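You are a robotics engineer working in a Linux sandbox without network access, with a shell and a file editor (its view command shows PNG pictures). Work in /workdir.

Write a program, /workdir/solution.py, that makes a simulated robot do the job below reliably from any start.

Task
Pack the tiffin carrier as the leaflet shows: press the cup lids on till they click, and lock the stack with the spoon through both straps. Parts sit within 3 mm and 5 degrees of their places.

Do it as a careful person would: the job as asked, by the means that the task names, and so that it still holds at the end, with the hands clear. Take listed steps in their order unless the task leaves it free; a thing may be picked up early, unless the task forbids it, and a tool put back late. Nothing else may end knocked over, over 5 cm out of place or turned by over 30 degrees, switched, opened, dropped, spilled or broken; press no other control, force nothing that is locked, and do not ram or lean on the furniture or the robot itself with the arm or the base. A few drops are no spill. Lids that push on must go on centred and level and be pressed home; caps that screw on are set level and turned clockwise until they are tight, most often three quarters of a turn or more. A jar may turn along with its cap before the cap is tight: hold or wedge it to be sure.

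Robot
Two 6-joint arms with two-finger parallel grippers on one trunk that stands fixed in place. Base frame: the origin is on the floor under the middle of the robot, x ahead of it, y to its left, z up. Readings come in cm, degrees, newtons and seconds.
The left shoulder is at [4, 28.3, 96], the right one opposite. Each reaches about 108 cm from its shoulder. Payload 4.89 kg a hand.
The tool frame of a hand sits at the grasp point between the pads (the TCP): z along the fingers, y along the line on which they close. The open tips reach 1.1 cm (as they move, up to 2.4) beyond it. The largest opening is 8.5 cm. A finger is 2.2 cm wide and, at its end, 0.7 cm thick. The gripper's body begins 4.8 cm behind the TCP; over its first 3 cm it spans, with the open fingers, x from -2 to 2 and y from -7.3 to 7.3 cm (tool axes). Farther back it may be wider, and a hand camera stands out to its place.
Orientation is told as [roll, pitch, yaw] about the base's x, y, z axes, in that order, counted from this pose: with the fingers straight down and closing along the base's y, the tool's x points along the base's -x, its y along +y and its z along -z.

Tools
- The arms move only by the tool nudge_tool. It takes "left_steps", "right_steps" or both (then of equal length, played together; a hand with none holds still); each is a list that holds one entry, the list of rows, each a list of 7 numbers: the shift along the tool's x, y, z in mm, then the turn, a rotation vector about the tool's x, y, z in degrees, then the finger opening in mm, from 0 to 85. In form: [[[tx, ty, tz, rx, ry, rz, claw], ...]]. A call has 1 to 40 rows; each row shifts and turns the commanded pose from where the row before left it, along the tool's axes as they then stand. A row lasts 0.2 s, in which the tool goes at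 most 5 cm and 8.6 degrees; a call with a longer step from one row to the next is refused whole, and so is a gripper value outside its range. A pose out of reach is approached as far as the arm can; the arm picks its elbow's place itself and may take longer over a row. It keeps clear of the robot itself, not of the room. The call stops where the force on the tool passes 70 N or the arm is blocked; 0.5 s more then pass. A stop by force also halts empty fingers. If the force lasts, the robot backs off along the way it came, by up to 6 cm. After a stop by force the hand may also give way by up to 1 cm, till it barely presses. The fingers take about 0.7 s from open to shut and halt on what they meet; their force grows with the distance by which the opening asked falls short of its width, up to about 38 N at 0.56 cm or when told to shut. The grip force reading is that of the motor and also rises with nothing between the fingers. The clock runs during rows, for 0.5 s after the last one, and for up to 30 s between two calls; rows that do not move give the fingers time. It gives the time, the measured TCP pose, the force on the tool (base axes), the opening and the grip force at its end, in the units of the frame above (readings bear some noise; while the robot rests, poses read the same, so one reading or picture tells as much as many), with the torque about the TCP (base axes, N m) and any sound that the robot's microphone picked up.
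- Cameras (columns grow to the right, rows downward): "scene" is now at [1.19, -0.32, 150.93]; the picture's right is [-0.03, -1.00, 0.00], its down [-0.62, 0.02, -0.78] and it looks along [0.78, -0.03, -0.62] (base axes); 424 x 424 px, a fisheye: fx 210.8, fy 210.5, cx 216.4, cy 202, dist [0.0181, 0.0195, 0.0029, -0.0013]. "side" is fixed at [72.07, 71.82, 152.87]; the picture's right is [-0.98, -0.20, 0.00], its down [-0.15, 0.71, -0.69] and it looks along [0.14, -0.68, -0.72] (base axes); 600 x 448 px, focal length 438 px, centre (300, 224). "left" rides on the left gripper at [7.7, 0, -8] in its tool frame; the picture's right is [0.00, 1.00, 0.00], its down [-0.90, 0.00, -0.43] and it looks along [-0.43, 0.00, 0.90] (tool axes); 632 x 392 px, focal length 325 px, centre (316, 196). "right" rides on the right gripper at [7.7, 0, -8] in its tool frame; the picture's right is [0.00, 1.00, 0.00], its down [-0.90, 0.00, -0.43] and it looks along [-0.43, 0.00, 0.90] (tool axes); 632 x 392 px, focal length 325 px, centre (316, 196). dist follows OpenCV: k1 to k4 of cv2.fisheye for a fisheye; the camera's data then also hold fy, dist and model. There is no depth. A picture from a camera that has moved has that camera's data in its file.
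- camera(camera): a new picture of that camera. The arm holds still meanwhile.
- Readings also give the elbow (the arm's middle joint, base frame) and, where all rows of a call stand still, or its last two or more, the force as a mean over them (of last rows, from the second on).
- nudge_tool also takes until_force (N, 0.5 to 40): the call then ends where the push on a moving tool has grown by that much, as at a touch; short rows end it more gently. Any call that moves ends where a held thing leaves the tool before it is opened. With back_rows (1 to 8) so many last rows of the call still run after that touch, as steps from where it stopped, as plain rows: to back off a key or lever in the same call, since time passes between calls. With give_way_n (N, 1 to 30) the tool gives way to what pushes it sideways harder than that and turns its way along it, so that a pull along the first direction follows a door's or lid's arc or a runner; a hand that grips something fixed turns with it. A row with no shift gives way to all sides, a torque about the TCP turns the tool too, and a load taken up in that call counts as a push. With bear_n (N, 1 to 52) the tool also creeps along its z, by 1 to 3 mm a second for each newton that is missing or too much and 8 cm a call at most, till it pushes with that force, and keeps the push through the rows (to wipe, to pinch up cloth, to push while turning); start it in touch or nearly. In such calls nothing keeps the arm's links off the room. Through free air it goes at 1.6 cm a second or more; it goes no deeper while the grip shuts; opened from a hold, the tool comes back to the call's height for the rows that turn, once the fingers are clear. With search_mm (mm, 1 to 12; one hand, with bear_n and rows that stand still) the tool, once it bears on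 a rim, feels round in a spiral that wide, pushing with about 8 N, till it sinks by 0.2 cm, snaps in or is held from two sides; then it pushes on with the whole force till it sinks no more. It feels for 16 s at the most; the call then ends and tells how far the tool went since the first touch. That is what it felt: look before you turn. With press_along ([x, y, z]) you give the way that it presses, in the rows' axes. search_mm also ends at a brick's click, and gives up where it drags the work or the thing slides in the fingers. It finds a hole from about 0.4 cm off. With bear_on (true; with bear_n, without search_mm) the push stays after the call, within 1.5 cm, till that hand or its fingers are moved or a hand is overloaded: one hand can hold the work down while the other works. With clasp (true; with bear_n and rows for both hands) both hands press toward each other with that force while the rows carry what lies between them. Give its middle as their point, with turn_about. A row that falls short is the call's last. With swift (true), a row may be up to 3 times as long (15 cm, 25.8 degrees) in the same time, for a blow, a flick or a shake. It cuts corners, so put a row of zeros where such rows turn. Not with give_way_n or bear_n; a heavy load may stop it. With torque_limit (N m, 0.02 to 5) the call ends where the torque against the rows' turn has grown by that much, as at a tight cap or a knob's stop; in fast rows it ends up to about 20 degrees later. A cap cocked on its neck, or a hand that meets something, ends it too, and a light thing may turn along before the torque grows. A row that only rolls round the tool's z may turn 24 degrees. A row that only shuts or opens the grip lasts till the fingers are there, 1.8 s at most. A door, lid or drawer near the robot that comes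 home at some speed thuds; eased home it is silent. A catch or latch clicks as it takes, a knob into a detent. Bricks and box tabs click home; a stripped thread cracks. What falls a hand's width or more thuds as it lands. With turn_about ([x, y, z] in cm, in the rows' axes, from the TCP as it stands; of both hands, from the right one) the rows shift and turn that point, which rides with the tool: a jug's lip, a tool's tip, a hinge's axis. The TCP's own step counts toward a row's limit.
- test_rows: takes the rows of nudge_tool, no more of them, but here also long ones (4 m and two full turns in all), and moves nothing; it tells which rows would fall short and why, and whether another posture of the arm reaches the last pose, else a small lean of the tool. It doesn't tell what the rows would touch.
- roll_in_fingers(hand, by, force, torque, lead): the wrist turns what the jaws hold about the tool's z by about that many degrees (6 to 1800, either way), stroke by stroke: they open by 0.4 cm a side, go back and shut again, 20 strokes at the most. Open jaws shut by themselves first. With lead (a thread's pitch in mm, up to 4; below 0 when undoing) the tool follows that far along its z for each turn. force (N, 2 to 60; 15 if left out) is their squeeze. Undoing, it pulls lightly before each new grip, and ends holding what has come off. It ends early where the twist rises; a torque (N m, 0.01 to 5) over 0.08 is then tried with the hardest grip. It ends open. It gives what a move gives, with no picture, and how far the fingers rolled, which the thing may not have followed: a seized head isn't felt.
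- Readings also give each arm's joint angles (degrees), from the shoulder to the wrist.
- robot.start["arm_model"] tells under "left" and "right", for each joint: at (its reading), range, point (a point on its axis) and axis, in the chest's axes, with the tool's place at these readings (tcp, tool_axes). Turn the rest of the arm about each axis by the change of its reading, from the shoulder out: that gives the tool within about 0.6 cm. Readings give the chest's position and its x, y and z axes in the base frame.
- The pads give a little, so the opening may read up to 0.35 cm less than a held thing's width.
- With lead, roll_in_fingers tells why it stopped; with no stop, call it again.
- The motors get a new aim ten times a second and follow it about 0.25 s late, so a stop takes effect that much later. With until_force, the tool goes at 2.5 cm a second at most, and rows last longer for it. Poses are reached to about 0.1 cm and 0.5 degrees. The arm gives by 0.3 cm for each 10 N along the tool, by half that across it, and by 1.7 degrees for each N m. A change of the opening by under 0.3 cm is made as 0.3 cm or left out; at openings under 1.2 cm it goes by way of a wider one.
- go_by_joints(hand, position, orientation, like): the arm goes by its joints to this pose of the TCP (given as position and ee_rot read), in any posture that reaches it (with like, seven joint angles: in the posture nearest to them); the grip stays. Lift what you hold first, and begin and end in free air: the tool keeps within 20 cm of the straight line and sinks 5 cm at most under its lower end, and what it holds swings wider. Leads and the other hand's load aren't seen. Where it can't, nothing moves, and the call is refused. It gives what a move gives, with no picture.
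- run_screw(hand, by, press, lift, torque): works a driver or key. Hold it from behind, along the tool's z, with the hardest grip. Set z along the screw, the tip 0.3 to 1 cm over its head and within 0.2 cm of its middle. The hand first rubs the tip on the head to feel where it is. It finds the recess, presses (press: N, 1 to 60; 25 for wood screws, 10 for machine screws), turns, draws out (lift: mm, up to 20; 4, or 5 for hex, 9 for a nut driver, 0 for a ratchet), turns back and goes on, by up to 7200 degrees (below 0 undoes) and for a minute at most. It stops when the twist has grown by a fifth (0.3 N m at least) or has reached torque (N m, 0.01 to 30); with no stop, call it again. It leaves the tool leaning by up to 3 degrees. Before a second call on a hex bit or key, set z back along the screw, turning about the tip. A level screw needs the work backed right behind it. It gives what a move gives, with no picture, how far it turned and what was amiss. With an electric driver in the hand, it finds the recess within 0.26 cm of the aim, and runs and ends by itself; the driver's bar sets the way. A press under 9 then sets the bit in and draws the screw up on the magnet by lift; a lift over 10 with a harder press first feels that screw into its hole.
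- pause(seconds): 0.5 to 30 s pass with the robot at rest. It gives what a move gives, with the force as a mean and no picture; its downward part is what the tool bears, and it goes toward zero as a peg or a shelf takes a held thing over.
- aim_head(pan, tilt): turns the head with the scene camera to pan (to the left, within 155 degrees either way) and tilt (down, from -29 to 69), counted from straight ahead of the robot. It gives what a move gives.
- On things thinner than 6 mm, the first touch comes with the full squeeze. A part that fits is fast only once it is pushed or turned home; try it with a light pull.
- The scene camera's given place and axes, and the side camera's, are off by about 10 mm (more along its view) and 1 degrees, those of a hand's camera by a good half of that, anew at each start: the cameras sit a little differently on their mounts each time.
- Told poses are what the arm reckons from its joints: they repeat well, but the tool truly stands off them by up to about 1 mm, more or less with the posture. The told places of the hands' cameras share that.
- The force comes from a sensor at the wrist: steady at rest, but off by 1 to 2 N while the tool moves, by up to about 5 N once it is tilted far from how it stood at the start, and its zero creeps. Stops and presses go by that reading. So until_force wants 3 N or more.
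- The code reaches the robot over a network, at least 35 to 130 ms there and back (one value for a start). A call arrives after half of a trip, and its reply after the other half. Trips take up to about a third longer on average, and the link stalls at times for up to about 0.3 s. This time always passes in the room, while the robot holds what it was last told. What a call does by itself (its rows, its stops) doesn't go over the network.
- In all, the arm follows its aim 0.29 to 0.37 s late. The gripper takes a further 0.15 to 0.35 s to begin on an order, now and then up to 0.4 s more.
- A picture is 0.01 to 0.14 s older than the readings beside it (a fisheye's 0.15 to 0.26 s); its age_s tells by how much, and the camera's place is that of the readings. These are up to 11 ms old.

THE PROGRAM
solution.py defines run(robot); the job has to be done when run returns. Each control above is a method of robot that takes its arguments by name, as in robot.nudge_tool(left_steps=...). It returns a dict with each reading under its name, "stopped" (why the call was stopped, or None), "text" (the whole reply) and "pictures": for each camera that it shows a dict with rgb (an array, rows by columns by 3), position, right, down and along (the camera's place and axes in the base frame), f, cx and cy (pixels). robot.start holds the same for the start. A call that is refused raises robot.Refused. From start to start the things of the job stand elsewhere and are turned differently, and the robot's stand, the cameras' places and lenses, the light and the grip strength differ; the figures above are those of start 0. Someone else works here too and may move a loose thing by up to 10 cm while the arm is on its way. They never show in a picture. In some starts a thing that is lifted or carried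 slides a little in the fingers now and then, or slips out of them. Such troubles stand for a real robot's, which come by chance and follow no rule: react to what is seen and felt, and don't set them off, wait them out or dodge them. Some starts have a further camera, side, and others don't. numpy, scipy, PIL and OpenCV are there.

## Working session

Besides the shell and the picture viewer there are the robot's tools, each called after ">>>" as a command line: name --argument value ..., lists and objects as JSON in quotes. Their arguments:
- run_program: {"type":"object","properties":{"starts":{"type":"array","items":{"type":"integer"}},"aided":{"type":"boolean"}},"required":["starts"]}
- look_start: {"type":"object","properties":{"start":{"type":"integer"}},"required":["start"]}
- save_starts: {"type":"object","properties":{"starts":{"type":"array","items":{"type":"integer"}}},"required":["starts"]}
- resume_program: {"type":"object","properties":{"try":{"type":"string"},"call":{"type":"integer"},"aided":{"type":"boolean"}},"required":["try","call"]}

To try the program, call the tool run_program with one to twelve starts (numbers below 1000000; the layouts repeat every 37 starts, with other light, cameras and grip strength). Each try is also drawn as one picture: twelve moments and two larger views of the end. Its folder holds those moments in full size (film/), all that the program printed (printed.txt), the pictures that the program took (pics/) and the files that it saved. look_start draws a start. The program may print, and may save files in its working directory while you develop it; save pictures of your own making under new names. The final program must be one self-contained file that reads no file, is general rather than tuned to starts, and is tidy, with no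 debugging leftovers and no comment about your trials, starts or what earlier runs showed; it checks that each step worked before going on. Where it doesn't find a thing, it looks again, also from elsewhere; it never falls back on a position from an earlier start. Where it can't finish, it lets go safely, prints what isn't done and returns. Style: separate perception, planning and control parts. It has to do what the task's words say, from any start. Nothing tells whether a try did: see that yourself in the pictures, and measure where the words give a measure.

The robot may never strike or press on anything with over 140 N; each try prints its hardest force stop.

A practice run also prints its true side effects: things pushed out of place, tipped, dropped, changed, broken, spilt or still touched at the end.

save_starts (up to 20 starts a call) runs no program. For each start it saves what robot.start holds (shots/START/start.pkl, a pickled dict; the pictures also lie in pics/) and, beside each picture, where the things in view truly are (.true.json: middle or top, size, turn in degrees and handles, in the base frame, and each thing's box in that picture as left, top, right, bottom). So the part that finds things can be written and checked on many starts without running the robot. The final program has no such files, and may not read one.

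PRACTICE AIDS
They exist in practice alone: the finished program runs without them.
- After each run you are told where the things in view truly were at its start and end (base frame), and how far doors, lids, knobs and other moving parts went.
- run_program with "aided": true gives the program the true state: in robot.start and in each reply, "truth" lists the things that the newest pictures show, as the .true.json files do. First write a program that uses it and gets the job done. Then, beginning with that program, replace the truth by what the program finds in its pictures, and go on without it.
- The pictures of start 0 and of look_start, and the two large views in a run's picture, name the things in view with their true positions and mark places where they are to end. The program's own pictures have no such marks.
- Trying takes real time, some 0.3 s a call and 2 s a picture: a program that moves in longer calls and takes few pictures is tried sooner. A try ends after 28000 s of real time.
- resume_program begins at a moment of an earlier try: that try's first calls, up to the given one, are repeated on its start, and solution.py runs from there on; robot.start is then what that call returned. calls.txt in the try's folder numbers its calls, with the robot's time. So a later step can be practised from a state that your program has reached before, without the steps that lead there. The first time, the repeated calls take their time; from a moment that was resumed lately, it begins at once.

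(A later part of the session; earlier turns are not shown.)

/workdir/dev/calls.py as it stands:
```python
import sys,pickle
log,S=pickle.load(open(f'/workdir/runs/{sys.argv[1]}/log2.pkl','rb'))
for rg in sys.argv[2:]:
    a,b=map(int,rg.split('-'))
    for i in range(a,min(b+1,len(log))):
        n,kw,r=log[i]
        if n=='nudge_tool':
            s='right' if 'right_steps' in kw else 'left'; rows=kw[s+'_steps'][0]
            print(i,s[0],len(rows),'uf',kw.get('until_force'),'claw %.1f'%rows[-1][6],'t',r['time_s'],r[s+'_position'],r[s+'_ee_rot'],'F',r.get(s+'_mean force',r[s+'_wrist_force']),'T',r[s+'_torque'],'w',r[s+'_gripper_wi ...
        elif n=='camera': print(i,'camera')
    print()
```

>>> run_program --starts '[0,1,2,4,5,8,9,10,11,12,22,36]' --aided true

```text
start 0: the program ran to its end; ended at 1410 s after 637 calls; force stops 0; side effects: none; picture: runs/029_start0/film.png
truly, at the start (base frame, cm): tiffin frame middle [86.4, -4.1, 83.2], turned 8.0 degrees; deep tiffin tin middle [80.3, 12.1, 78.6], turned -97.0 degrees; tiffin cover middle [81.2, 34.8, 76.6], turned -106.0 degrees; flatbread tin middle [98.2, 36.1, 77.4], turned -106.0 degrees; relish cup middle [76.0, -21.5, 77.1], turned 90.0 degrees; tiffin divider middle [94.4, -46.2, 77.4], turned 101.0 degrees; fried dumpling middle [90.9, -21.0, 77.4], turned 90.0 degrees; relish cup middle [76.0, -29.3, 77.1], turned 90.0 degrees; deep tiffin tin middle [97.1, 16.7, 78.6], turned 88.0 degrees; fried dumpling middle [87.6, -28.4, 77.4], turned -155.0 degrees; tiffin handle middle [97.5, -26.5, 79.1], turned -90.0 degrees; relish cup middle [76.0, -37.1, 77.1], turned 90.0 degrees; fried dumpling middle [90.9, -34.6, 77.4], turned 170.0 degrees; locking spoon middle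 [103.3, -30.0, 76.7], turned -90.0 degrees; relish cup lid middle [83.7, -21.5, 76.7], turned 90.0 degrees; relish cup lid middle [80.6, -46.3, 76.7], turned -54.0 degrees
truly, at the end (base frame, cm): tiffin frame middle [80.4, -5.5, 83.2], turned 90.0 degrees; deep tiffin tin middle [80.3, -5.5, 77.4], turned -173.0 degrees; tiffin cover middle [80.3, -5.6, 89.5], turned -81.0 degrees; flatbread tin middle [80.3, -5.5, 87.2], turned -142.0 degrees; relish cup middle [83.5, -5.6, 76.4], turned 64.0 degrees; tiffin divider middle [79.6, -6.8, 82.2], turned 151.0 degrees; fried dumpling middle [81.9, -2.6, 82.2], turned 149.0 degrees; relish cup middle [78.7, -2.9, 76.4], turned 9.0 degrees; deep tiffin tin middle [80.2, -5.5, 82.9], turned 99.0 degrees; fried dumpling middle [81.9, -8.5, 82.2], turned 144.0 degrees; tiffin handle middle [80.4, -5.5, 93.3], turned -90.0 degrees; relish cup middle [78.7, -8.2, 76.4], turned 171.0 degrees; fried dumpling middle [77.0, -5.6, 82.2], turned 170.0 degrees; locking spoon middle [107.1, -29.4, 74.2], turned -87.0 degrees; relish cup lid middle [78.7, -2.9, 78.6], turned 49.0 degrees; relish cup lid middle [83.5, -5.6, 78.6], turned -10.0 degrees
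ere.
Setback: the camera can't get there.
Setback: the camera can't get there.
Setback: the camera can't get there.
Setback: the camera can't get there.
Setback: the camera can't get there.
Setback: the camera can't get there.
Stopped: too many tries have failed. Not done: spoon
Setback: there is no clear way.
Setback: there is no clear way.
Setback: there is no clear way.
Setback: there is no clear way.
Setback: there is no clear way.
Setback: there is no clear way.
Setback: there is no clear way.
Setback: there is no clear way.
Setback: there is no clear way.
Setback: there is no clear way.

start 1: the program ran to its end; ended at 1471 s after 667 calls; force stops 0; side effects: none; picture: runs/029_start1/film.png
truly, at the start (base frame, cm): tiffin frame middle [65.8, -54.6, 83.2], turned 169.0 degrees; deep tiffin tin middle [66.8, -28.7, 78.6], turned 26.0 degrees; tiffin cover middle [83.6, -18.0, 76.6], turned 40.0 degrees; flatbread tin middle [97.4, -27.7, 77.4], turned -8.0 degrees; relish cup middle [31.3, -80.8, 77.1], turned -134.0 degrees; tiffin divider middle [36.8, -87.8, 77.4], turned -126.0 degrees; fried dumpling middle [50.6, -63.4, 77.4], turned 45.0 degrees; relish cup middle [34.1, -58.9, 77.1], turned 45.0 degrees; deep tiffin tin middle [81.8, -40.0, 78.6], turned 40.0 degrees; fried dumpling middle [45.8, -68.3, 77.4], turned 85.0 degrees; tiffin handle middle [51.4, -72.0, 79.1], turned -135.0 degrees; relish cup middle [25.7, -75.4, 77.1], turned -65.0 degrees; fried dumpling middle [28.9, -65.1, 77.4], turned -151.0 degrees; locking spoon middle [53.1, -78.5, 76.7], turned -135.0 degrees; relish cup lid middle [45.1, -58.7, 76.7], turned 45.0 degrees; relish cup lid middle [39.6, -64.3, 76.7], turned 45.0 degrees
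truly, at the end (base frame, cm): tiffin frame middle [55.3, -43.9, 83.2], turned -134.0 degrees; deep tiffin tin middle [55.2, -43.9, 77.4], turned 61.0 degrees; tiffin cover middle [55.1, -43.9, 89.5], turned 35.0 degrees; flatbread tin middle [55.1, -43.9, 87.2], turned 54.0 degrees; relish cup middle [57.5, -46.1, 76.4], turned -107.0 degrees; tiffin divider middle [55.4, -42.6, 82.2], turned -13.0 degrees; fried dumpling middle [58.2, -43.0, 82.2], turned 137.0 degrees; relish cup middle [55.9, -41.0, 76.4], turned -6.0 degrees; deep tiffin tin middle [55.1, -43.9, 82.9], turned 66.0 degrees; fried dumpling middle [52.8, -41.7, 82.2], turned 89.0 degrees; tiffin handle middle [55.3, -43.8, 93.3], turned 46.0 degrees; relish cup middle [52.2, -44.8, 76.4], turned 32.0 degrees; fried dumpling middle [54.4, -47.1, 82.2], turned -8.0 degrees; locking spoon middle [53.7, -45.6, 90.9], turned -134.0 degrees; relish cup lid middle [57.5, -46.1, 78.6], turned 52.0 degrees; relish cup lid middle [52.2, -44.8, 78.6], turned 23.0 degrees
Setback: the hand touched something.
The carrier is packed and locked.

start 2: the program ran to its end; ended at 2189 s after 1073 calls; force stops 0; side effects: none; picture: runs/029_start2/film.png
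truly, at the start (base frame, cm): tiffin frame middle [83.4, 4.6, 83.2], turned -35.0 degrees; deep tiffin tin middle [74.0, 25.7, 78.6], turned 56.0 degrees; tiffin cover middle [76.0, 44.1, 76.6], turned 105.0 degrees; flatbread tin middle [97.0, 45.5, 77.4], turned -163.0 degrees; relish cup middle [69.8, -32.1, 77.1], turned -130.0 degrees; tiffin divider middle [87.5, -46.4, 76.5], turned -138.0 degrees; fried dumpling middle [77.0, -41.2, 77.4], turned -85.0 degrees; relish cup middle [71.0, -24.3, 77.1], turned 90.0 degrees; deep tiffin tin middle [92.0, 27.5, 78.6], turned 101.0 degrees; fried dumpling middle [85.9, -22.8, 77.4], turned 130.0 degrees; tiffin handle middle [92.5, -21.5, 79.1], turned -90.0 degrees; relish cup middle [69.8, -41.9, 77.1], turned -97.0 degrees; fried dumpling middle [84.8, -15.8, 77.4], turned 3.0 degrees; locking spoon middle [98.3, -25.0, 76.7], turned -90.0 degrees; relish cup lid middle [78.7, -16.5, 76.7], turned 90.0 degrees; relish cup lid middle [78.7, -24.3, 76.7], turned 90.0 degrees
truly, at the end (base frame, cm): tiffin frame middle [74.9, 1.8, 83.2], turned -89.0 degrees; deep tiffin tin middle [74.8, 1.8, 77.4], turned -13.0 degrees; tiffin cover middle [74.8, 1.8, 89.5], turned 77.0 degrees; flatbread tin middle [74.8, 1.8, 87.2], turned 78.0 degrees; relish cup middle [78.0, 1.8, 76.4], turned -141.0 degrees; tiffin divider middle [76.3, 1.9, 82.2], turned -89.0 degrees; fried dumpling middle [76.5, -1.0, 82.2], turned -133.0 degrees; relish cup middle [73.2, 4.4, 76.4], turned 24.0 degrees; deep tiffin tin middle [74.9, 1.8, 82.9], turned 92.0 degrees; fried dumpling middle [71.5, 1.7, 82.2], turned 131.0 degrees; tiffin handle middle [74.8, 1.8, 93.3], turned -88.0 degrees; relish cup middle [73.3, -1.0, 76.4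], turned -14.0 degrees; fried dumpling middle [76.5, 4.7, 82.2], turned 76.0 degrees; locking spoon middle [102.9, -24.5, 74.2], turned -91.0 degrees; relish cup lid middle [73.2, 4.4, 78.6], turned 142.0 degrees; relish cup lid middle [78.0, 1.8, 78.6], turned 41.0 degrees
Setback: the fingers didn't close on the spoon.
Setback: the fingers didn't close on the spoon.
Setback: the hands can't get at the spoon.
Setback: the hands can't get at the spoon.
Setback: the hands can't get at the spoon.
Setback: the hands can't get at the spoon.
Setback: the hands can't get at the spoon.
Stopped: the spoon can't be found. Not done: spoon

start 4: the program ran to its end; ended at 1852 s after 882 calls; force stops 0; side effects: none; picture: runs/029_start4/film.png
truly, at the start (base frame, cm): tiffin frame middle [88.1, -3.3, 83.2], turned -159.0 degrees; deep tiffin tin middle [64.6, 11.1, 78.6], turned 64.0 degrees; tiffin cover middle [67.0, 39.9, 76.4], turned -11.0 degrees; flatbread tin middle [89.7, 35.5, 77.4], turned -143.0 degrees; relish cup middle [66.0, -21.5, 77.1], turned 90.0 degrees; tiffin divider middle [73.1, -47.9, 77.4], turned -140.0 degrees; fried dumpling middle [88.8, -47.6, 77.4], turned -110.0 degrees; relish cup middle [66.0, -29.3, 77.1], turned 90.0 degrees; deep tiffin tin middle [86.8, 15.4, 78.6], turned 88.0 degrees; fried dumpling middle [80.9, -27.8, 77.4], turned 130.0 degrees; tiffin handle middle [87.5, -26.5, 79.1], turned -90.0 degrees; relish cup middle [66.0, -37.1, 77.1], turned 90.0 degrees; fried dumpling middle [87.2, -40.6, 77.4], turned 117.0 degrees; locking spoon middle [93.3, -29.9, 76.7], turned -90.0 degrees; relish cup lid middle [80.9, -17.1, 76.0], turned -9.0 degrees; relish cup lid middle [73.7, -29.3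, 76.7], turned 90.0 degrees
truly, at the end (base frame, cm): tiffin frame middle [70.6, -6.1, 83.2], turned -89.0 degrees; deep tiffin tin middle [70.6, -6.1, 77.4], turned 6.0 degrees; tiffin cover middle [70.5, -6.2, 89.5], turned -69.0 degrees; flatbread tin middle [70.5, -6.3, 87.2], turned 169.0 degrees; relish cup middle [73.7, -6.1, 76.4], turned 71.0 degrees; tiffin divider middle [71.9, -6.0, 82.2], turned -89.0 degrees; fried dumpling middle [67.3, -6.2, 82.2], turned -68.0 degrees; relish cup middle [68.8, -3.5, 76.4], turned 13.0 degrees; deep tiffin tin middle [70.5, -6.2, 82.9], turned 70.0 degrees; fried dumpling middle [72.3, -9.1, 82.2], turned 74.0 degrees; tiffin handle middle [70.6, -6.2, 93.3], turned -88.0 degrees; relish cup middle [69.1, -8.9, 76.4], turned 157.0 degrees; fried dumpling middle [72.2, -3.2, 82.2], turned -170.0 degrees; locking spoon middle [97.2, -29.0, 74.2], turned -88.0 degrees; relish cup lid middle [69.1, -8.9, 78.6], turned 114.0 degrees; relish cup lid middle [73.7, -6.1, 78.6], turned -128.0 degrees
Setback: the hand touched something.
Setback: the hand touched something.
Setback: the flatbread tin isn't where it was.
Setback: the fingers didn't close on the spoon.
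Stopped: the spoon can't be found. Not done: spoon

start 5: the program ran to its end; ended at 1526 s after 671 calls; force stops 0; side effects: none; picture: runs/029_start5/film.png
truly, at the start (base frame, cm): tiffin frame middle [86.7, -4.2, 83.2], turned -108.0 degrees; deep tiffin tin middle [65.9, 19.6, 78.6], turned -114.0 degrees; tiffin cover middle [69.2, 40.1, 76.6], turned 123.0 degrees; flatbread tin middle [88.9, 42.0, 77.4], turned -161.0 degrees; relish cup middle [65.0, -22.1, 77.1], turned -62.0 degrees; tiffin divider middle [88.2, -47.2, 77.4], turned -174.0 degrees; fried dumpling middle [74.2, -21.0, 77.4], turned -81.0 degrees; relish cup middle [65.9, -28.9, 77.1], turned 90.0 degrees; deep tiffin tin middle [83.0, 17.6, 78.6], turned -179.0 degrees; fried dumpling middle [80.3, -21.7, 77.4], turned -69.0 degrees; tiffin handle middle [87.4, -26.0, 79.1], turned -90.0 degrees; relish cup middle [69.0, -36.7, 77.1], turned -80.0 degrees; fried dumpling middle [75.8, -39.7, 77.4], turned 66.0 degrees; locking spoon middle [93.2, -29.4, 76.7], turned -90.0 degrees; relish cup lid middle [64.9, -43.1, 76.7], turned -89.0 degrees; relish cup lid middle [73.0, -29.8, 76.7], turned 180.0 degrees
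truly, at the end (base frame, cm): tiffin frame middle [69.8, -1.8, 83.2], turned -88.0 degrees; deep tiffin tin middle [69.9, -1.8, 77.4], turned 177.0 degrees; tiffin cover middle [69.8, -1.7, 89.5], turned 75.0 degrees; flatbread tin middle [69.8, -1.8, 87.2], turned 160.0 degrees; relish cup middle [73.0, -1.8, 76.4], turned -23.0 degrees; tiffin divider middle [71.3, -1.8, 82.2], turned -88.0 degrees; fried dumpling middle [71.6, -4.6, 82.2], turned -149.0 degrees; relish cup middle [68.1, 0.8, 76.4], turned 32.0 degrees; deep tiffin tin middle [69.9, -1.8, 82.9], turned 132.0 degrees; fried dumpling middle [66.6, -1.9, 82.2], turned -77.0 degrees; tiffin handle middle [69.9, -1.8, 93.3], turned -87.0 degrees; relish cup middle [68.3, -4.7, 76.4], turned -12.0 degrees; fried dumpling middle [71.5, 1.2, 82.2], turned 137.0 degrees; locking spoon middle [70.0, -4.0, 90.9], turned -87.0 degrees; relish cup lid middle [73.0, -1.8, 78.6], turned -40.0 degrees; relish cup lid middle [68.1, 0.8, 78.6], turned 112.0 degrees
Setback: the frame isn't where it was.
Setback: the lid isn't where it was.
The carrier is packed and locked.

start 8: the program ran to its end; ended at 1332 s after 604 calls; force stops 0; side effects: none; picture: runs/029_start8/film.png
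truly, at the start (base frame, cm): tiffin frame middle [72.3, -2.3, 83.2], turned 4.0 degrees; deep tiffin tin middle [71.5, 19.0, 78.6], turned 89.0 degrees; tiffin cover middle [65.0, 38.0, 76.6], turned -55.0 degrees; flatbread tin middle [87.4, 34.4, 77.4], turned 89.0 degrees; relish cup middle [66.0, -21.5, 77.1], turned 90.0 degrees; tiffin divider middle [85.6, -49.5, 77.4], turned -173.0 degrees; fried dumpling middle [80.9, -21.0, 77.4], turned 90.0 degrees; relish cup middle [66.0, -29.3, 77.1], turned 90.0 degrees; deep tiffin tin middle [87.1, 18.8, 78.6], turned 89.0 degrees; fried dumpling middle [80.7, -34.8, 77.4], turned 167.0 degrees; tiffin handle middle [87.5, -26.5, 79.1], turned -90.0 degrees; relish cup middle [74.6, -49.8, 76.5], turned 170.0 degrees; fried dumpling middle [65.5, -38.9, 77.4], turned 53.0 degrees; locking spoon middle [93.3, -29.9, 76.7], turned -90.0 degrees; relish cup lid middle [74.2, -19.3, 76.7], turned -43.0 degrees; relish cup lid middle [73.7, -29.3, 76.7], turned 90.0 degrees
truly, at the end (base frame, cm): tiffin frame middle [70.5, -3.4, 83.2], turned -89.0 degrees; deep tiffin tin middle [70.5, -3.4, 77.4], turned 21.0 degrees; tiffin cover middle [70.5, -3.4, 89.5], turned -56.0 degrees; flatbread tin middle [70.4, -3.4, 87.2], turned 49.0 degrees; relish cup middle [73.5, -3.4, 76.4], turned 67.0 degrees; tiffin divider middle [71.8, -3.3, 82.2], turned -89.0 degrees; fried dumpling middle [67.3, -3.3, 82.2], turned 82.0 degrees; relish cup middle [68.9, -0.7, 76.4], turned 32.0 degrees; deep tiffin tin middle [70.5, -3.3, 82.9], turned 60.0 degrees; fried dumpling middle [72.0, -0.3, 82.2], turned -132.0 degrees; tiffin handle middle [70.5, -3.5, 93.3], turned -89.0 degrees; relish cup middle [69.0, -6.1, 76.4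], turned -66.0 degrees; fried dumpling middle [72.3, -6.3, 82.2], turned 5.0 degrees; locking spoon middle [70.5, -5.6, 90.9], turned -89.0 degrees; relish cup lid middle [69.0, -6.1, 78.6], turned -57.0 degrees; relish cup lid middle [68.9, -0.7, 78.6], turned 23.0 degrees
Setback: the handle slipped out of the fingers.
The carrier is packed and locked.

start 9: the program ran to its end; ended at 1460 s after 682 calls; force stops 0; side effects: none; picture: runs/029_start9/film.png
truly, at the start (base frame, cm): tiffin frame middle [82.3, -2.5, 83.2], turned -75.0 degrees; deep tiffin tin middle [77.4, 23.8, 78.6], turned 7.0 degrees; tiffin cover middle [74.5, 41.3, 76.6], turned -175.0 degrees; flatbread tin middle [94.9, 39.6, 77.4], turned -154.0 degrees; relish cup middle [69.9, -18.4, 77.1], turned 91.0 degrees; tiffin divider middle [70.9, -43.8, 77.4], turned 104.0 degrees; fried dumpling middle [84.8, -17.7, 77.4], turned 91.0 degrees; relish cup middle [81.9, -44.8, 77.1], turned 160.0 degrees; deep tiffin tin middle [92.3, 18.7, 78.6], turned 90.0 degrees; fried dumpling middle [84.8, -24.5, 77.4], turned 131.0 degrees; tiffin handle middle [91.4, -23.2, 79.1], turned -89.0 degrees; relish cup middle [71.0, -28.5, 77.1], turned 15.0 degrees; fried dumpling middle [84.9, -31.3, 77.4], turned 171.0 degrees; locking spoon middle [97.2, -26.6, 76.7], turned -89.0 degrees; relish cup lid middle [77.0, -20.8, 76.7], turned 7.0 degrees; relish cup lid middle [90.6, -44.2, 76.7], turned 66.0 degrees
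truly, at the end (base frame, cm): tiffin frame middle [74.9, -1.7, 83.2], turned -91.0 degrees; deep tiffin tin middle [75.0, -1.7, 77.4], turned -65.0 degrees; tiffin cover middle [74.8, -1.8, 89.5], turned 134.0 degrees; flatbread tin middle [74.8, -1.8, 87.2], turned -176.0 degrees; relish cup middle [77.9, -1.8, 76.4], turned 77.0 degrees; tiffin divider middle [74.3, -2.9, 82.2], turned 149.0 degrees; fried dumpling middle [76.6, -4.5, 82.4], turned -14.0 degrees; relish cup middle [73.4, 1.1, 76.4], turned 113.0 degrees; deep tiffin tin middle [74.9, -1.7, 82.9], turned 117.0 degrees; fried dumpling middle [76.6, 1.1, 82.2], turned -140.0 degrees; tiffin handle middle [74.9, -1.8, 93.3], turned -91.0 degrees; relish cup middle [73.4, -4.4, 76.4], turned 83.0 degrees; fried dumpling middle [71.7, -1.7, 82.2], turned 164.0 degrees; locking spoon middle [74.9, -4.1, 90.9], turned -90.0 degrees; relish cup lid middle [77.9, -1.8, 78.6], turned -6.0 degrees; relish cup lid middle [73.4, -4.4, 78.6], turned -126.0 degrees
Setback: the fingers didn't close on the spoon.
The carrier is packed and locked.

start 10: the program ran to its end; ended at 1548 s after 717 calls; force stops 0; side effects: none; picture: runs/029_start10/film.png
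truly, at the start (base frame, cm): tiffin frame middle [84.9, -2.6, 83.2], turned 122.0 degrees; deep tiffin tin middle [66.3, 14.7, 78.6], turned -172.0 degrees; tiffin cover middle [67.8, 33.1, 76.6], turned 49.0 degrees; flatbread tin middle [86.6, 41.1, 77.4], turned -43.0 degrees; relish cup middle [67.0, -20.5, 77.1], turned -164.0 degrees; tiffin divider middle [88.2, -50.8, 76.6], turned 123.0 degrees; fried dumpling middle [80.9, -21.0, 77.4], turned 90.0 degrees; relish cup middle [64.5, -32.7, 77.1], turned -177.0 degrees; deep tiffin tin middle [86.4, 19.2, 78.6], turned 91.0 degrees; fried dumpling middle [80.9, -27.8, 77.4], turned 130.0 degrees; tiffin handle middle [87.5, -26.5, 79.1], turned -90.0 degrees; relish cup middle [64.8, -42.7, 77.1], turned -146.0 degrees; fried dumpling middle [74.0, -36.3, 77.4], turned -59.0 degrees; locking spoon middle [93.3, -30.0, 76.7], turned -90.0 degrees; relish cup lid middle [74.3, -17.2, 76.0], turned -77.0 degrees; relish cup lid middle [73.7, -29.3, 76.7], turned 90.0 degrees
truly, at the end (base frame, cm): tiffin frame middle [70.0, -3.4, 83.2], turned 91.0 degrees; deep tiffin tin middle [70.0, -3.5, 77.4], turned 126.0 degrees; tiffin cover middle [70.0, -3.5, 89.5], turned 10.0 degrees; flatbread tin middle [70.1, -3.5, 87.2], turned -81.0 degrees; relish cup middle [73.1, -3.5, 76.4], turned -172.0 degrees; tiffin divider middle [69.4, -4.7, 82.2], turned 152.0 degrees; fried dumpling middle [66.8, -3.5, 82.2], turned 87.0 degrees; relish cup middle [68.4, -0.9, 76.4], turned 125.0 degrees; deep tiffin tin middle [70.0, -3.5, 82.9], turned 38.0 degrees; fried dumpling middle [71.5, -0.6, 82.2], turned 159.0 degrees; tiffin handle middle [70.0, -3.5, 93.3], turned -89.0 degrees; relish cup middle [68.4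, -6.1, 76.4], turned -74.0 degrees; fried dumpling middle [71.7, -6.3, 82.2], turned -110.0 degrees; locking spoon middle [70.0, -5.8, 90.9], turned -89.0 degrees; relish cup lid middle [68.4, -6.1, 78.6], turned 13.0 degrees; relish cup lid middle [73.1, -3.5, 78.6], turned 53.0 degrees
Setback: the deep tin isn't where it was.
Setback: the hand touched something.
The carrier is packed and locked.

start 11: the program ran to its end; ended at 1807 s after 828 calls; force stops 0; side effects: tiffin spoon is still touched; picture: runs/029_start11/film.png
truly, at the start (base frame, cm): tiffin frame middle [77.2, -4.2, 83.2], turned 178.0 degrees; deep tiffin tin middle [68.1, 16.8, 78.6], turned -148.0 degrees; tiffin cover middle [68.4, 41.1, 76.6], turned 17.0 degrees; flatbread tin middle [93.8, 42.5, 77.2], turned 160.0 degrees; relish cup middle [66.0, -21.5, 77.1], turned 90.0 degrees; tiffin divider middle [78.4, -48.2, 77.6], turned 44.0 degrees; fried dumpling middle [80.9, -21.0, 77.4], turned 90.0 degrees; relish cup middle [66.1, -45.9, 77.1], turned 132.0 degrees; deep tiffin tin middle [85.1, 12.2, 78.6], turned 166.0 degrees; fried dumpling middle [80.9, -27.8, 77.4], turned 130.0 degrees; tiffin handle middle [87.5, -26.5, 79.1], turned -90.0 degrees; relish cup middle [64.6, -37.8, 77.1], turned 94.0 degrees; fried dumpling middle [89.6, -46.0, 77.4], turned 52.0 degrees; locking spoon middle [93.3, -30.0, 76.7], turned -90.0 degrees; relish cup lid middle [73.7, -21.5, 76.7], turned 90.0 degrees; relish cup lid middle [71.3, -28.9, 76.7], turned 127.0 degrees
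truly, at the end (base frame, cm): tiffin frame middle [70.3, -3.3, 83.2], turned 90.0 degrees; deep tiffin tin middle [70.3, -3.2, 77.4], turned 149.0 degrees; tiffin cover middle [70.2, -3.4, 89.5], turned -26.0 degrees; flatbread tin middle [70.3, -3.3, 87.2], turned 65.0 degrees; relish cup middle [73.3, -3.2, 76.4], turned 81.0 degrees; tiffin divider middle [69.6, -4.5, 82.2], turned 150.0 degrees; fried dumpling middle [71.9, -0.6, 82.2], turned 134.0 degrees; relish cup middle [68.8, -0.6, 76.4], turned 95.0 degrees; deep tiffin tin middle [70.3, -3.3, 82.9], turned 143.0 degrees; fried dumpling middle [71.9, -6.3, 82.2], turned 41.0 degrees; tiffin handle middle [70.2, -3.2, 93.3], turned -90.0 degrees; relish cup middle [68.7, -6.1, 76.4], turned 161.0 degrees; fried dumpling middle [66.9, -3.4, 82.2], turned 130.0 degrees; locking spoon middle [70.3, -23.4, 91.0], turned -89.0 degrees; relish cup lid middle [68.7, -6.1, 78.6], turned 148.0 degrees; relish cup lid middle [73.3, -3.2, 78.6], turned 167.0 degrees
Setback: the cup slipped out of the fingers.
Setback: the divider isn't where it was.
Setback: the divider slipped out of the fingers.
Setback: the hand touched something.
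Setback: the fingers didn't close on the spoon.
Setback: the spoon won't go through the straps.
Traceback (most recent call last):

start 12: the program ran to its end; ended at 1064 s after 469 calls; force stops 0; side effects: tiffin roti is still touched; picture: runs/029_start12/film.png
truly, at the start (base frame, cm): tiffin frame middle [84.8, -9.9, 83.2], turned -60.0 degrees; deep tiffin tin middle [76.4, 14.8, 78.6], turned 89.0 degrees; tiffin cover middle [79.1, 31.1, 76.6], turned -104.0 degrees; flatbread tin middle [99.4, 37.6, 77.3], turned 126.0 degrees; relish cup middle [69.8, -23.9, 77.1], turned 89.0 degrees; tiffin divider middle [93.4, -51.8, 77.4], turned -11.0 degrees; fried dumpling middle [84.7, -23.7, 77.4], turned 89.0 degrees; relish cup middle [69.7, -31.7, 77.1], turned 89.0 degrees; deep tiffin tin middle [92.3, 8.0, 78.6], turned -178.0 degrees; fried dumpling middle [84.8, -32.7, 77.4], turned -8.0 degrees; tiffin handle middle [91.2, -29.3, 79.1], turned -91.0 degrees; relish cup middle [69.5, -39.5, 77.1], turned 89.0 degrees; fried dumpling middle [76.3, -31.2, 77.4], turned -169.0 degrees; locking spoon middle [97.0, -32.8, 76.7], turned -91.0 degrees; relish cup lid middle [77.5, -24.1, 76.7], turned 89.0 degrees; relish cup lid middle [74.1, -47.4, 76.7], turned 127.0 degrees
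truly, at the end (base frame, cm): tiffin frame middle [74.9, -6.5, 83.2], turned -92.0 degrees; deep tiffin tin middle [74.9, -6.4, 77.4], turned 20.0 degrees; tiffin cover middle [79.1, 31.1, 76.6], turned -104.0 degrees; flatbread tin middle [74.9, -6.3, 95.7], turned 86.0 degrees; relish cup middle [78.0, -6.6, 76.4], turned 62.0 degrees; tiffin divider middle [74.3, -5.2, 82.2], turned 28.0 degrees; fried dumpling middle [76.7, -3.5, 82.2], turned 148.0 degrees; relish cup middle [73.5, -3.6, 76.4], turned 5.0 degrees; deep tiffin tin middle [74.9, -6.4, 82.9], turned -178.0 degrees; fried dumpling middle [71.6, -6.2, 82.2], turned -10.0 degrees; tiffin handle middle [91.2, -29.3, 79.1], turned -91.0 degrees; relish cup middle [73.2, -9.0, 76.4], turned 158.0 degrees; fried dumpling middle [76.4, -9.4, 82.2], turned 131.0 degrees; locking spoon middle [97.0, -32.8, 76.7], turned -91.0 degrees; relish cup lid middle [73.5, -3.6, 78.6], turned 9.0 degrees; relish cup lid middle [78.0, -6.6, 78.6], turned 179.0 degrees
Setback: the hand touched something.
Traceback (most recent call last):

start 22: the program ran to its end; ended at 2163 s after 942 calls; force stops 0; side effects: none; picture: runs/029_start22/film.png
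truly, at the start (base frame, cm): tiffin frame middle [92.9, -6.7, 83.2], turned 105.0 degrees; deep tiffin tin middle [75.6, 5.9, 78.6], turned -108.0 degrees; tiffin cover middle [73.4, 34.4, 76.4], turned 109.0 degrees; flatbread tin middle [94.2, 30.0, 77.4], turned -111.0 degrees; relish cup middle [71.2, -49.0, 77.1], turned -179.0 degrees; tiffin divider middle [82.9, -56.3, 76.5], turned 154.0 degrees; fried dumpling middle [76.6, -16.2, 75.9], turned -6.0 degrees; relish cup middle [70.0, -21.9, 76.4], turned 28.0 degrees; deep tiffin tin middle [90.7, 10.9, 78.6], turned 91.0 degrees; fried dumpling middle [69.9, -31.8, 77.4], turned -174.0 degrees; tiffin handle middle [92.5, -31.5, 79.1], turned -90.0 degrees; relish cup middle [71.0, -42.1, 77.1], turned 90.0 degrees; fried dumpling middle [85.9, -39.6, 77.4], turned 170.0 degrees; locking spoon middle [98.3, -34.9, 76.7], turned -90.0 degrees; relish cup lid middle [97.2, -52.5, 76.7], turned -139.0 degrees; relish cup lid middle [78.0, -30.6, 76.7], turned -60.0 degrees
truly, at the end (base frame, cm): tiffin frame middle [87.8, -7.9, 83.2], turned 94.0 degrees; deep tiffin tin middle [87.9, -8.0, 77.4], turned -65.0 degrees; tiffin cover middle [73.4, 34.4, 76.4], turned 109.0 degrees; flatbread tin middle [94.2, 30.0, 77.4], turned -111.0 degrees; relish cup middle [90.9, -7.8, 76.4], turned -110.0 degrees; tiffin divider middle [82.9, -56.4, 76.5], turned 154.0 degrees; fried dumpling middle [76.6, -16.2, 75.9], turned -6.0 degrees; relish cup middle [74.5, -7.3, 75.5], turned -13.0 degrees; deep tiffin tin middle [90.7, 10.9, 78.6], turned 91.0 degrees; fried dumpling middle [69.9, -31.8, 77.4], turned -174.0 degrees; tiffin handle middle [92.5, -31.5, 79.1], turned -90.0 degrees; relish cup middle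 [71.0, -42.1, 77.1], turned 90.0 degrees; fried dumpling middle [85.9, -39.6, 77.4], turned 170.0 degrees; locking spoon middle [98.3, -34.9, 76.7], turned -90.0 degrees; relish cup lid middle [97.2, -52.5, 76.7], turned -139.0 degrees; relish cup lid middle [78.0, -30.6, 76.7], turned -60.0 degrees
ed.
Setback: the cup had to be put where it can be gripped.
Setback: the cup had to be put where it can be gripped.
Setback: the cup had to be put where it can be gripped.
Setback: the cup had to be put where it can be gripped.
Setback: the cup had to be put where it can be gripped.
Setback: the cup had to be put where it can be gripped.
Stopped: too many tries have failed. Not done: green relish, red relish, yellow relish, lid of the green relish, lid of the red relish, lid of the yellow relish, second deep tin, divider, dumpling 1, dumpling 2, dumpling 3, flatbread tin, cover, handle, spoon

start 36: the program ran to its end; ended at 1793 s after 919 calls; force stops 0; side effects: none; picture: runs/029_start36/film.png
truly, at the start (base frame, cm): tiffin frame middle [92.3, -15.6, 83.2], turned -15.0 degrees; deep tiffin tin middle [69.6, 0.5, 78.4], turned -104.0 degrees; tiffin cover middle [69.9, 26.4, 76.6], turned 63.0 degrees; flatbread tin middle [97.0, 25.0, 77.4], turned -6.0 degrees; relish cup middle [71.0, -31.5, 77.1], turned 90.0 degrees; tiffin divider middle [90.2, -59.2, 77.2], turned 21.0 degrees; fried dumpling middle [83.6, -17.6, 75.8], turned 0.0 degrees; relish cup middle [71.0, -39.3, 77.1], turned 90.0 degrees; deep tiffin tin middle [94.7, 0.0, 78.3], turned -180.0 degrees; fried dumpling middle [77.6, -38.3, 77.4], turned 101.0 degrees; tiffin handle middle [92.5, -36.5, 79.1], turned -90.0 degrees; relish cup middle [85.8, -33.1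, 77.1], turned -2.0 degrees; fried dumpling middle [85.9, -44.6, 77.4], turned 170.0 degrees; locking spoon middle [98.3, -39.9, 76.7], turned -90.0 degrees; relish cup lid middle [78.4, -46.0, 76.7], turned 2.0 degrees; relish cup lid middle [69.9, -57.0, 76.7], turned -83.0 degrees
truly, at the end (base frame, cm): tiffin frame middle [80.6, -8.6, 83.2], turned -89.0 degrees; deep tiffin tin middle [80.5, -8.7, 77.4], turned 176.0 degrees; tiffin cover middle [80.5, -8.7, 89.5], turned 66.0 degrees; flatbread tin middle [80.6, -8.6, 87.2], turned -35.0 degrees; relish cup middle [83.7, -8.6, 76.4], turned 115.0 degrees; tiffin divider middle [79.9, -7.5, 82.2], turned 31.0 degrees; fried dumpling middle [82.2, -5.7, 82.2], turned -30.0 degrees; relish cup middle [78.9, -5.9, 76.4], turned 41.0 degrees; deep tiffin tin middle [80.5, -8.6, 82.9], turned 155.0 degrees; fried dumpling middle [82.2, -11.5, 82.2], turned 53.0 degrees; tiffin handle middle [80.6, -8.6, 93.3], turned 91.0 degrees; relish cup middle [78.9, -11.4, 76.4], turned -152.0 degrees; fried dumpling middle [77.3, -8.6, 82.2], turned -179.0 degrees; locking spoon middle [99.9, -39.9, 76.7], turned -93.0 degrees; relish cup lid middle [78.9, -5.9, 78.6], turned -56.0 degrees; relish cup lid middle [83.7, -8.6, 78.6], turned -99.0 degrees
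Setback: the cup isn't where it was.
Setback: the lid slipped out of the fingers.
Setback: the fingers didn't close on the spoon.
Setback: the hands can't get at the spoon.
Stopped: the spoon can't be found. Not done: spoon
```

```bash
cd /workdir; for s in 11 12; do tail -22 runs/029_start$s/out.txt | cut -c1-200; done; for s in 0 2 4 9 11 36; do echo == $s; awk '/PICK spoon/{f=1} f' runs/029_start$s/out.txt | head -12 | cut -c1-200; done
```

```text
    job.do()
    ~~~~~~^^
  File "solution.py", line 1838, in do
    self.complete(tier)
    ~~~~~~~~~~~~~^^^^^^
  File "solution.py", line 1945, in <lambda>
    Job.complete=lambda j,t:None if t[-1] in j.scene.done else _complete(j,t)
                                                               ~~~~~~~~~^^^^^
  File "solution.py", line 1823, in complete
    self.take_stock()
    ~~~~~~~~~~~~~~~^^
  File "solution.py", line 1901, in g
    r=f(s,*a,**k)
  File "solution.py", line 1635, in take_stock
    self.free_hands()
    ~~~~~~~~~~~~~~~^^
  File "solution.py", line 1718, in free_hands
    own = [self.origin] * (fit_for_it and not self.scene.in_stack(place_of(self.origin)))
          ~~~~~~~~~~~~~~^~~~~~~~~~~~~~~~~~~~~~~~~~~~~~~~~~~~~~~~~~~~~~~~~~~~~~~~~~~~~~~~~
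TypeError: can't multiply sequence by non-int of type 'numpy.bool'

[828] END t=1048 cpu=117 sim=1807
    job.do()
    ~~~~~~^^
  File "solution.py", line 1838, in do
    self.complete(tier)
    ~~~~~~~~~~~~~^^^^^^
  File "solution.py", line 1945, in <lambda>
    Job.complete=lambda j,t:None if t[-1] in j.scene.done else _complete(j,t)
                                                               ~~~~~~~~~^^^^^
  File "solution.py", line 1823, in complete
    self.take_stock()
    ~~~~~~~~~~~~~~~^^
  File "solution.py", line 1901, in g
    r=f(s,*a,**k)
  File "solution.py", line 1635, in take_stock
    self.free_hands()
    ~~~~~~~~~~~~~~~^^
  File "solution.py", line 1718, in free_hands
    own = [self.origin] * (fit_for_it and not self.scene.in_stack(place_of(self.origin)))
          ~~~~~~~~~~~~~~^~~~~~~~~~~~~~~~~~~~~~~~~~~~~~~~~~~~~~~~~~~~~~~~~~~~~~~~~~~~~~~~~
TypeError: can't multiply sequence by non-int of type 'numpy.bool'

[469] END t=672 cpu=81 sim=1064
== 0
[584] PICK spoon [103.27 -29.89  76.8 ] right slant 32 merit -0.18 t=764 sim=1276
[590]    follow 2 True spoon s0.80 tilt 0.0/0 err [-0.02  0.16  0.  ] yaw 0.0 raw s0.80 z 76.83 t 0.2
Setback: the fingers didn't close on the spoon.
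[603]    stack 3 stack s0.51 tilt 0.0/0 err [-0.04 -0.03  0.1 ] yaw 0.6
[603] look over [102.57 -39.31  79.42] ['spoon']
[615]    now missing [] spoon s0.86 tilt 7.6/0 err [0.04 0.07 0.09] yaw 0.6
[615]   stock
[615] PICK spoon [104.34 -29.83  76.89] right slant 30 merit -0.18 t=791 sim=1335
[621]    follow 2 True spoon s0.79 tilt 0.0/0 err [0.01 0.14 0.  ] yaw 0.5 raw s0.80 z 76.83 t 0.3
Setback: the fingers didn't close on the spoon.
Setback: the camera can't get there.
Setback: the camera can't get there.
== 2
[618] PICK spoon [ 98.25 -25.02  76.68] right slant 28 merit -0.22 t=833 sim=1377
[623]    follow 2 True spoon s0.73 tilt 0.0/0 err [-0.05  0.02 -0.  ] yaw 0.0 raw s0.72 z 76.77 t 0.1
Setback: the fingers didn't close on the spoon.
[636]    stack 3 stack s0.54 tilt 0.0/0 err [-0.12 -0.01  0.07] yaw 0.6
[636] look over [ 98.05 -34.58  79.43] ['spoon']
[648]    now missing [] spoon s0.82 tilt 2.7/0 err [-0.12  0.09 -0.03] yaw 0.2
[648]   stock
[648] PICK spoon [ 98.48 -24.71  76.77] right slant 28 merit -0.19 t=854 sim=1436
[654]    follow 2 True spoon s0.78 tilt 0.0/0 err [-0.08  0.01 -0.  ] yaw 0.3 raw s0.77 z 76.80 t 0.1
Setback: the fingers didn't close on the spoon.
[668]    stack 3 stack s0.57 tilt 0.0/0 err [-0.11  0.01  0.08] yaw 0.5
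[668] look over [ 99.44 -34.35  79.42] ['spoon']
== 4
[714] PICK spoon [ 93.3  -29.7   76.54] right slant 26 merit 0.09 t=955 sim=1564
[719]    follow 2 True spoon s0.74 tilt 0.0/0 err [-0.03  0.05 -0.  ] yaw 0.0 raw s0.77 z 76.71 t 0.1
Setback: the fingers didn't close on the spoon.
[732]    stack 3 stack s0.57 tilt 0.0/0 err [-0.1   0.06 -0.06] yaw 1.0
[732] look over [ 93.15 -39.37  78.77] ['spoon']
[744]    now missing ['spoon'] 
[744] look over [ 93.27 -29.85  76.8 ] ['spoon']
[757]    now missing ['spoon'] 
[757] look over [ 86.46 -26.93  74.  ] ['spoon']
[771]    now missing ['spoon'] 
[771] look over [ 86.48 -46.93  74.  ] ['spoon']
[784]    now missing ['spoon'] 
== 9
[618] PICK spoon [ 97.22 -26.45  76.8 ] right slant 28 merit 0.03 t=793 sim=1325
[623]    follow 2 True spoon s0.66 tilt 0.0/0 err [ 0.04  0.12 -0.  ] yaw -0.5 raw s0.67 z 76.76 t 0.3
Setback: the fingers didn't close on the spoon.
[636]    stack 3 stack s0.50 tilt 0.0/0 err [-0.04 -0.08  0.08] yaw 0.1
[636] look over [ 97.18 -36.15  79.62] ['spoon']
[648]    now missing [] spoon s0.68 tilt 2.1/0 err [-0.05  0.1   0.1 ] yaw 0.6
[648]   stock
[648] PICK spoon [ 98.45 -26.1   76.9 ] right slant 26 merit 0.18 t=821 sim=1382
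[654]    follow 2 True spoon s0.68 tilt 0.0/0 err [-0.05  0.09 -0.  ] yaw 0.5 raw s0.68 z 76.75 t 0.3
[661]    held spoon s0.56 tilt 0.5/1 err [ 0.02  0.06 -0.03] yaw -0.0 moved [ 0.07  0.02 -0.   -0.   -0.   -0.  ]
[663]    held spoon s0.62 tilt 0.1/1 err [ 0.    0.05 -0.07] yaw -0.2 moved [ 0.01  0.01 -0.    0.   -0.    0.12]
[663]    stack 1 stack s0.41 tilt 0.0/0 err [ 0.15 -0.1  -0.05] yaw 0.1
== 11
[692] PICK spoon [ 93.31 -30.02  76.85] right slant 26 merit 0.67 t=909 sim=1476
[697]    follow 2 True spoon s0.88 tilt 0.0/0 err [0.01 0.08 0.  ] yaw -0.0 raw s0.88 z 76.83 t 0.1
[704]    held spoon s0.27 tilt 0.7 at [ 70.05 -26.14  94.46] moved [-0.37  0.09 -0.   -0.   -0.   -1.53]
[706]    held spoon s0.31 tilt 0.7 at [ 69.97 -26.65  90.84] moved [ 0.04  0.07  0.   -0.    0.   -1.05]
[706]    stack 1 stack s0.53 tilt 0.0/0 err [ 0.07  0.31 -0.11] yaw -0.2
[708]    thread hit False short [ 0.07 -0.1   0.03] F [ 0.21 -1.84 -1.21]
Setback: the hand touched something.
[714]    held spoon s0.46 tilt 11.5/14 err [0.19 0.47 0.26] yaw -2.3 moved [-0.29 -0.01  0.06  0.16 11.22  0.96]
[717]    lowered 0.76 miss [ 0.01 -0.08  0.76] F [ 1.2 -3.2 -0.7] w 3.16
[728]    stack 3 stack s0.55 tilt 0.0/0 err [ 0.01 -0.07  0.12] yaw 0.3
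[728] look over [ 70.45 -19.54  92.9 ] []
[740]    now missing [] spoon s0.88 tilt 0.3/5 err [0.18 0.51 0.71] yaw -1.3
== 36
[656] PICK spoon [ 98.24 -39.85  76.8 ] right slant 30 merit -0.08 t=866 sim=1367
[661]    follow 2 True spoon s0.78 tilt 0.0/0 err [-0.07 -0.01 -0.  ] yaw 0.1 raw s0.78 z 76.77 t 0.1
Setback: the fingers didn't close on the spoon.
[674]    stack 3 stack s0.60 tilt 0.0/0 err [-0.09 -0.02  0.08] yaw 0.1
[674] look over [ 97.82 -49.49  79.34] ['spoon']
[686]    now missing ['spoon'] 
[686] look over [ 98.23 -39.91  76.8 ] ['spoon']
[698]    now missing ['spoon'] 
[698] look over [ 91.48 -35.46  74.  ] ['spoon']
[711]    now missing ['spoon'] 
[711] look over [ 91.46 -55.46  74.  ] ['spoon']
[723]    now missing ['spoon'] 
```

```bash
cd /workdir; grep -n -B2 -A14 "^BOWL\|^SPOON" src/p2_models.py | cut -c1-170; grep -n -A22 "^def fingertip" src/p2_models.py | cut -c1-170; python3 dev/calls.py 029_start4 719-724 | cut -c1-250; python3 dev/calls.py 029_start2 623-628 | cut -c1-250;  python3 dev/calls.py 029_start11 697-703 | cut -c1-250; python3 dev/calls.py 029_start9 654-659 | cut -c1-250
```

```text
7-TABLE_HEIGHT = 74.0
8-BOARD_SIZE, BOARD_THICKNESS, BOARD_SPACING = 31.0, 1.6, 61.0
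9:BOWL, TIP = 8.55, -10.75  # along the spoon: the middle of its bowl, and the end of its stem
10-SKIN = 0.04  # solids are this much smaller when they hide things, so that their own edges show
11-
12-
13-@dataclass
14-class Ring:
15-    """A solid of revolution between two radii and two heights."""
16-    inner: float
17-    outer: float
18-    low: float
19-    high: float
20-    frame: np.ndarray = field(default_factory=pose)
21-
22-    def hides(self, eye, points):
23-        start = apply(inverse(self.frame), eye)
269:def fingertip(width):
270-    """How far the fingertips reach beyond the TCP at this opening."""
271-    return np.sqrt(5.75 ** 2 - (width / 2 - 0.57) ** 2) - 3.3
272-
273-
274-def finger_boxes(width):
275-    """Boxes round the finger on the +y side: half its size in x, then its span in y and z."""
276-    inner, tip, share = width / 2, fingertip(width), width / WIDE_OPEN
277-    knee_y, knee_z = 6.3 + share, -6.35 - 2.4 * share
278-    boxes = [(half, inner, inner + thickness, tip - far, tip - near) for half, thickness, near, far in (
279-        (1.1, 0.73, 0, 3.8), (0.7, 1.28, 0.65, 4.6), (1.25, 1.05, 3.82, 5.8), (1.25, 1.33, 4.1, 5.8),
280-        (1.2, 2.85, 4.4, 5.8), (1.2, 3.1, 4.7, 5.8))]
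281-    boxes += [(1.6, 0, max(inner + 0.9, 1.6), -8.5, tip - 5.7), (1.95, 0, max(inner, 2.0), -8.5, -5.2)]
282-    for k in range(3):
283-        boxes.append((1.25 + 0.05 * k, 0, np.interp(k + 1, (0, 3), (inner + 3.1, knee_y)),
284-                      knee_z - 1.2, np.interp(k, (0, 3), (tip - 4.9, knee_z + 0.9))))
285-    return [((-x, y0, z0), (x, y1, z1)) for x, y0, y1, z0, z1 in boxes]
286-
287-
288-@functools.cache
289-def hand_boxes(width):
290-    """Low and high corners of boxes round the +y half of the hand, with its camera and wrist."""
291-    body = [((-3, 0, -10), (3, 3.8, -5.2)), ((-3.8, 0, -22), (3.8, 2.2, -9)),
719 camera
720 r 10 uf 6.0 claw 48.0 t 1578.6 [93.12, -39.41, 78.82] [-5.3, -25.7, 92.2] F [0.68, 0.84, 0.19] T [-0.2, 0.12, 0.04] w 4.81 gf 0.1  
721 r 1 uf None claw 0.0 t 1580.3 [93.12, -39.41, 78.86] [-5.3, -25.7, 92.3] F [0.49, 0.79, 0.73] T [-0.12, 0.08, 0.02] w 0.0 gf 26.0  
722 r 2 uf None claw 0.0 t 1581.4 [93.12, -39.41, 78.86] [-5.3, -25.7, 92.3] F [0.41, 0.81, 0.98] T [-0.09, 0.04, 0.0] w 0.0 gf 26.1  
723 r 1 uf None claw 48.0 t 1583.1 [93.11, -39.41, 78.83] [-5.3, -25.7, 92.3] F [0.3, 0.74, 0.29] T [-0.15, 0.04, 0.0] w 4.88 gf 0.0  
724 r 9 uf 9.0 claw 48.0 t 1585.7 [93.02, -39.39, 82.25] [-6.0, -26.2, 92.5] F [0.83, 0.79, -0.74] T [-0.04, 0.15, 0.05] w 4.88 gf 0.1  

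623 camera
624 r 10 uf 6.0 claw 48.0 t 1392.1 [97.93, -34.47, 78.67] [-11.1, -25.7, 94.6] F [-0.7, -0.46, -0.26] T [0.09, -0.13, -0.03] w 4.84 gf 0.0  
625 r 1 uf None claw 0.0 t 1393.7 [98.02, -34.55, 79.21] [-11.8, -25.7, 94.9] F [-0.53, -0.84, 4.01] T [0.12, -0.4, -0.08] w 0.79 gf 27.3  
626 r 2 uf None claw 0.0 t 1394.8 [98.01, -34.54, 79.22] [-11.8, -25.7, 94.9] F [-0.98, -0.91, 7.72] T [0.12, -0.4, -0.08] w 0.79 gf 26.8  
627 r 1 uf None claw 48.0 t 1397.7 [98.07, -34.62, 79.5] [-12.2, -25.6, 95.1] F [-0.73, -0.66, 0.01] T [0.16, -0.12, 0.0] w 4.84 gf 0.0  
628 r 8 uf 9.0 claw 48.0 t 1400.0 [97.78, -34.4, 81.45] [-10.2, -25.5, 94.6] F [-0.65, -0.34, -0.38] T [0.11, -0.14, -0.03] w 4.84 gf 0.1  

697 camera
698 r 10 uf 6.0 claw 48.0 t 1491.1 [93.28, -39.4, 78.77] [-0.1, -25.9, 90.2] F [0.2, -1.61, -0.62] T [0.2, 0.08, 0.03] w 4.8 gf 0.0  
699 r 1 uf None claw 0.0 t 1493.5 [93.28, -39.4, 78.79] [-0.1, -25.9, 90.1] F [0.34, -1.57, -0.38] T [0.21, 0.06, 0.03] w 3.07 gf 42.3  
700 r 2 uf None claw 0.0 t 1494.5 [93.28, -39.4, 78.79] [-0.1, -25.9, 90.1] F [0.31, -1.52, -0.2] T [0.23, 0.11, 0.04] w 3.07 gf 41.8  
701 r 9 uf 9.0 claw 0.0 t 1497.0 [93.27, -39.39, 82.26] [-0.1, -25.8, 90.1] F [-0.07, -1.91, -1.05] T [0.31, 0.03, -0.01] w 3.07 gf 41.4  
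702 r 7 uf None claw 0.0 t 1499.1 [91.31, -39.49, 96.37] [0.3, -25.8, 89.8] F [0.11, -1.46, -0.66] T [0.22, 0.11, 0.04] w 3.07 gf 41.9  
703 r 10 uf None claw 0.0 t 1501.8 [70.25, -35.93, 96.26] [0.0, -25.9, 89.5] F [0.11, -1.6, -1.35] T [0.26, 0.08, 0.04] w 3.07 gf 41.1  

654 camera
655 r 9 uf 6.0 claw 48.0 t 1395.9 [98.06, -35.53, 78.72] [-5.5, -25.7, 90.9] F [0.56, -2.01, 1.46] T [0.15, 0.05, 0.06] w 4.84 gf 0.1  
656 r 1 uf None claw 0.0 t 1397.8 [98.03, -35.54, 78.73] [-6.0, -25.7, 91.1] F [0.67, -1.96, 1.93] T [0.18, 0.07, 0.08] w 3.12 gf 42.6  
657 r 2 uf None claw 0.0 t 1399.0 [98.03, -35.53, 78.73] [-6.0, -25.7, 91.1] F [0.68, -1.91, 1.98] T [0.19, 0.06, 0.07] w 3.12 gf 42.6  
658 r 9 uf 9.0 claw 0.0 t 1401.5 [98.03, -35.59, 82.2] [-5.4, -25.6, 90.9] F [0.74, -2.17, 0.49] T [0.2, 0.08, 0.08] w 3.12 gf 43.4  
659 r 7 uf None claw 0.0 t 1403.6 [94.98, -35.85, 96.26] [-5.4, -25.6, 90.9] F [0.24, -2.14, 0.89] T [0.18, 0.05, 0.06] w 3.12 gf 42.7  
```

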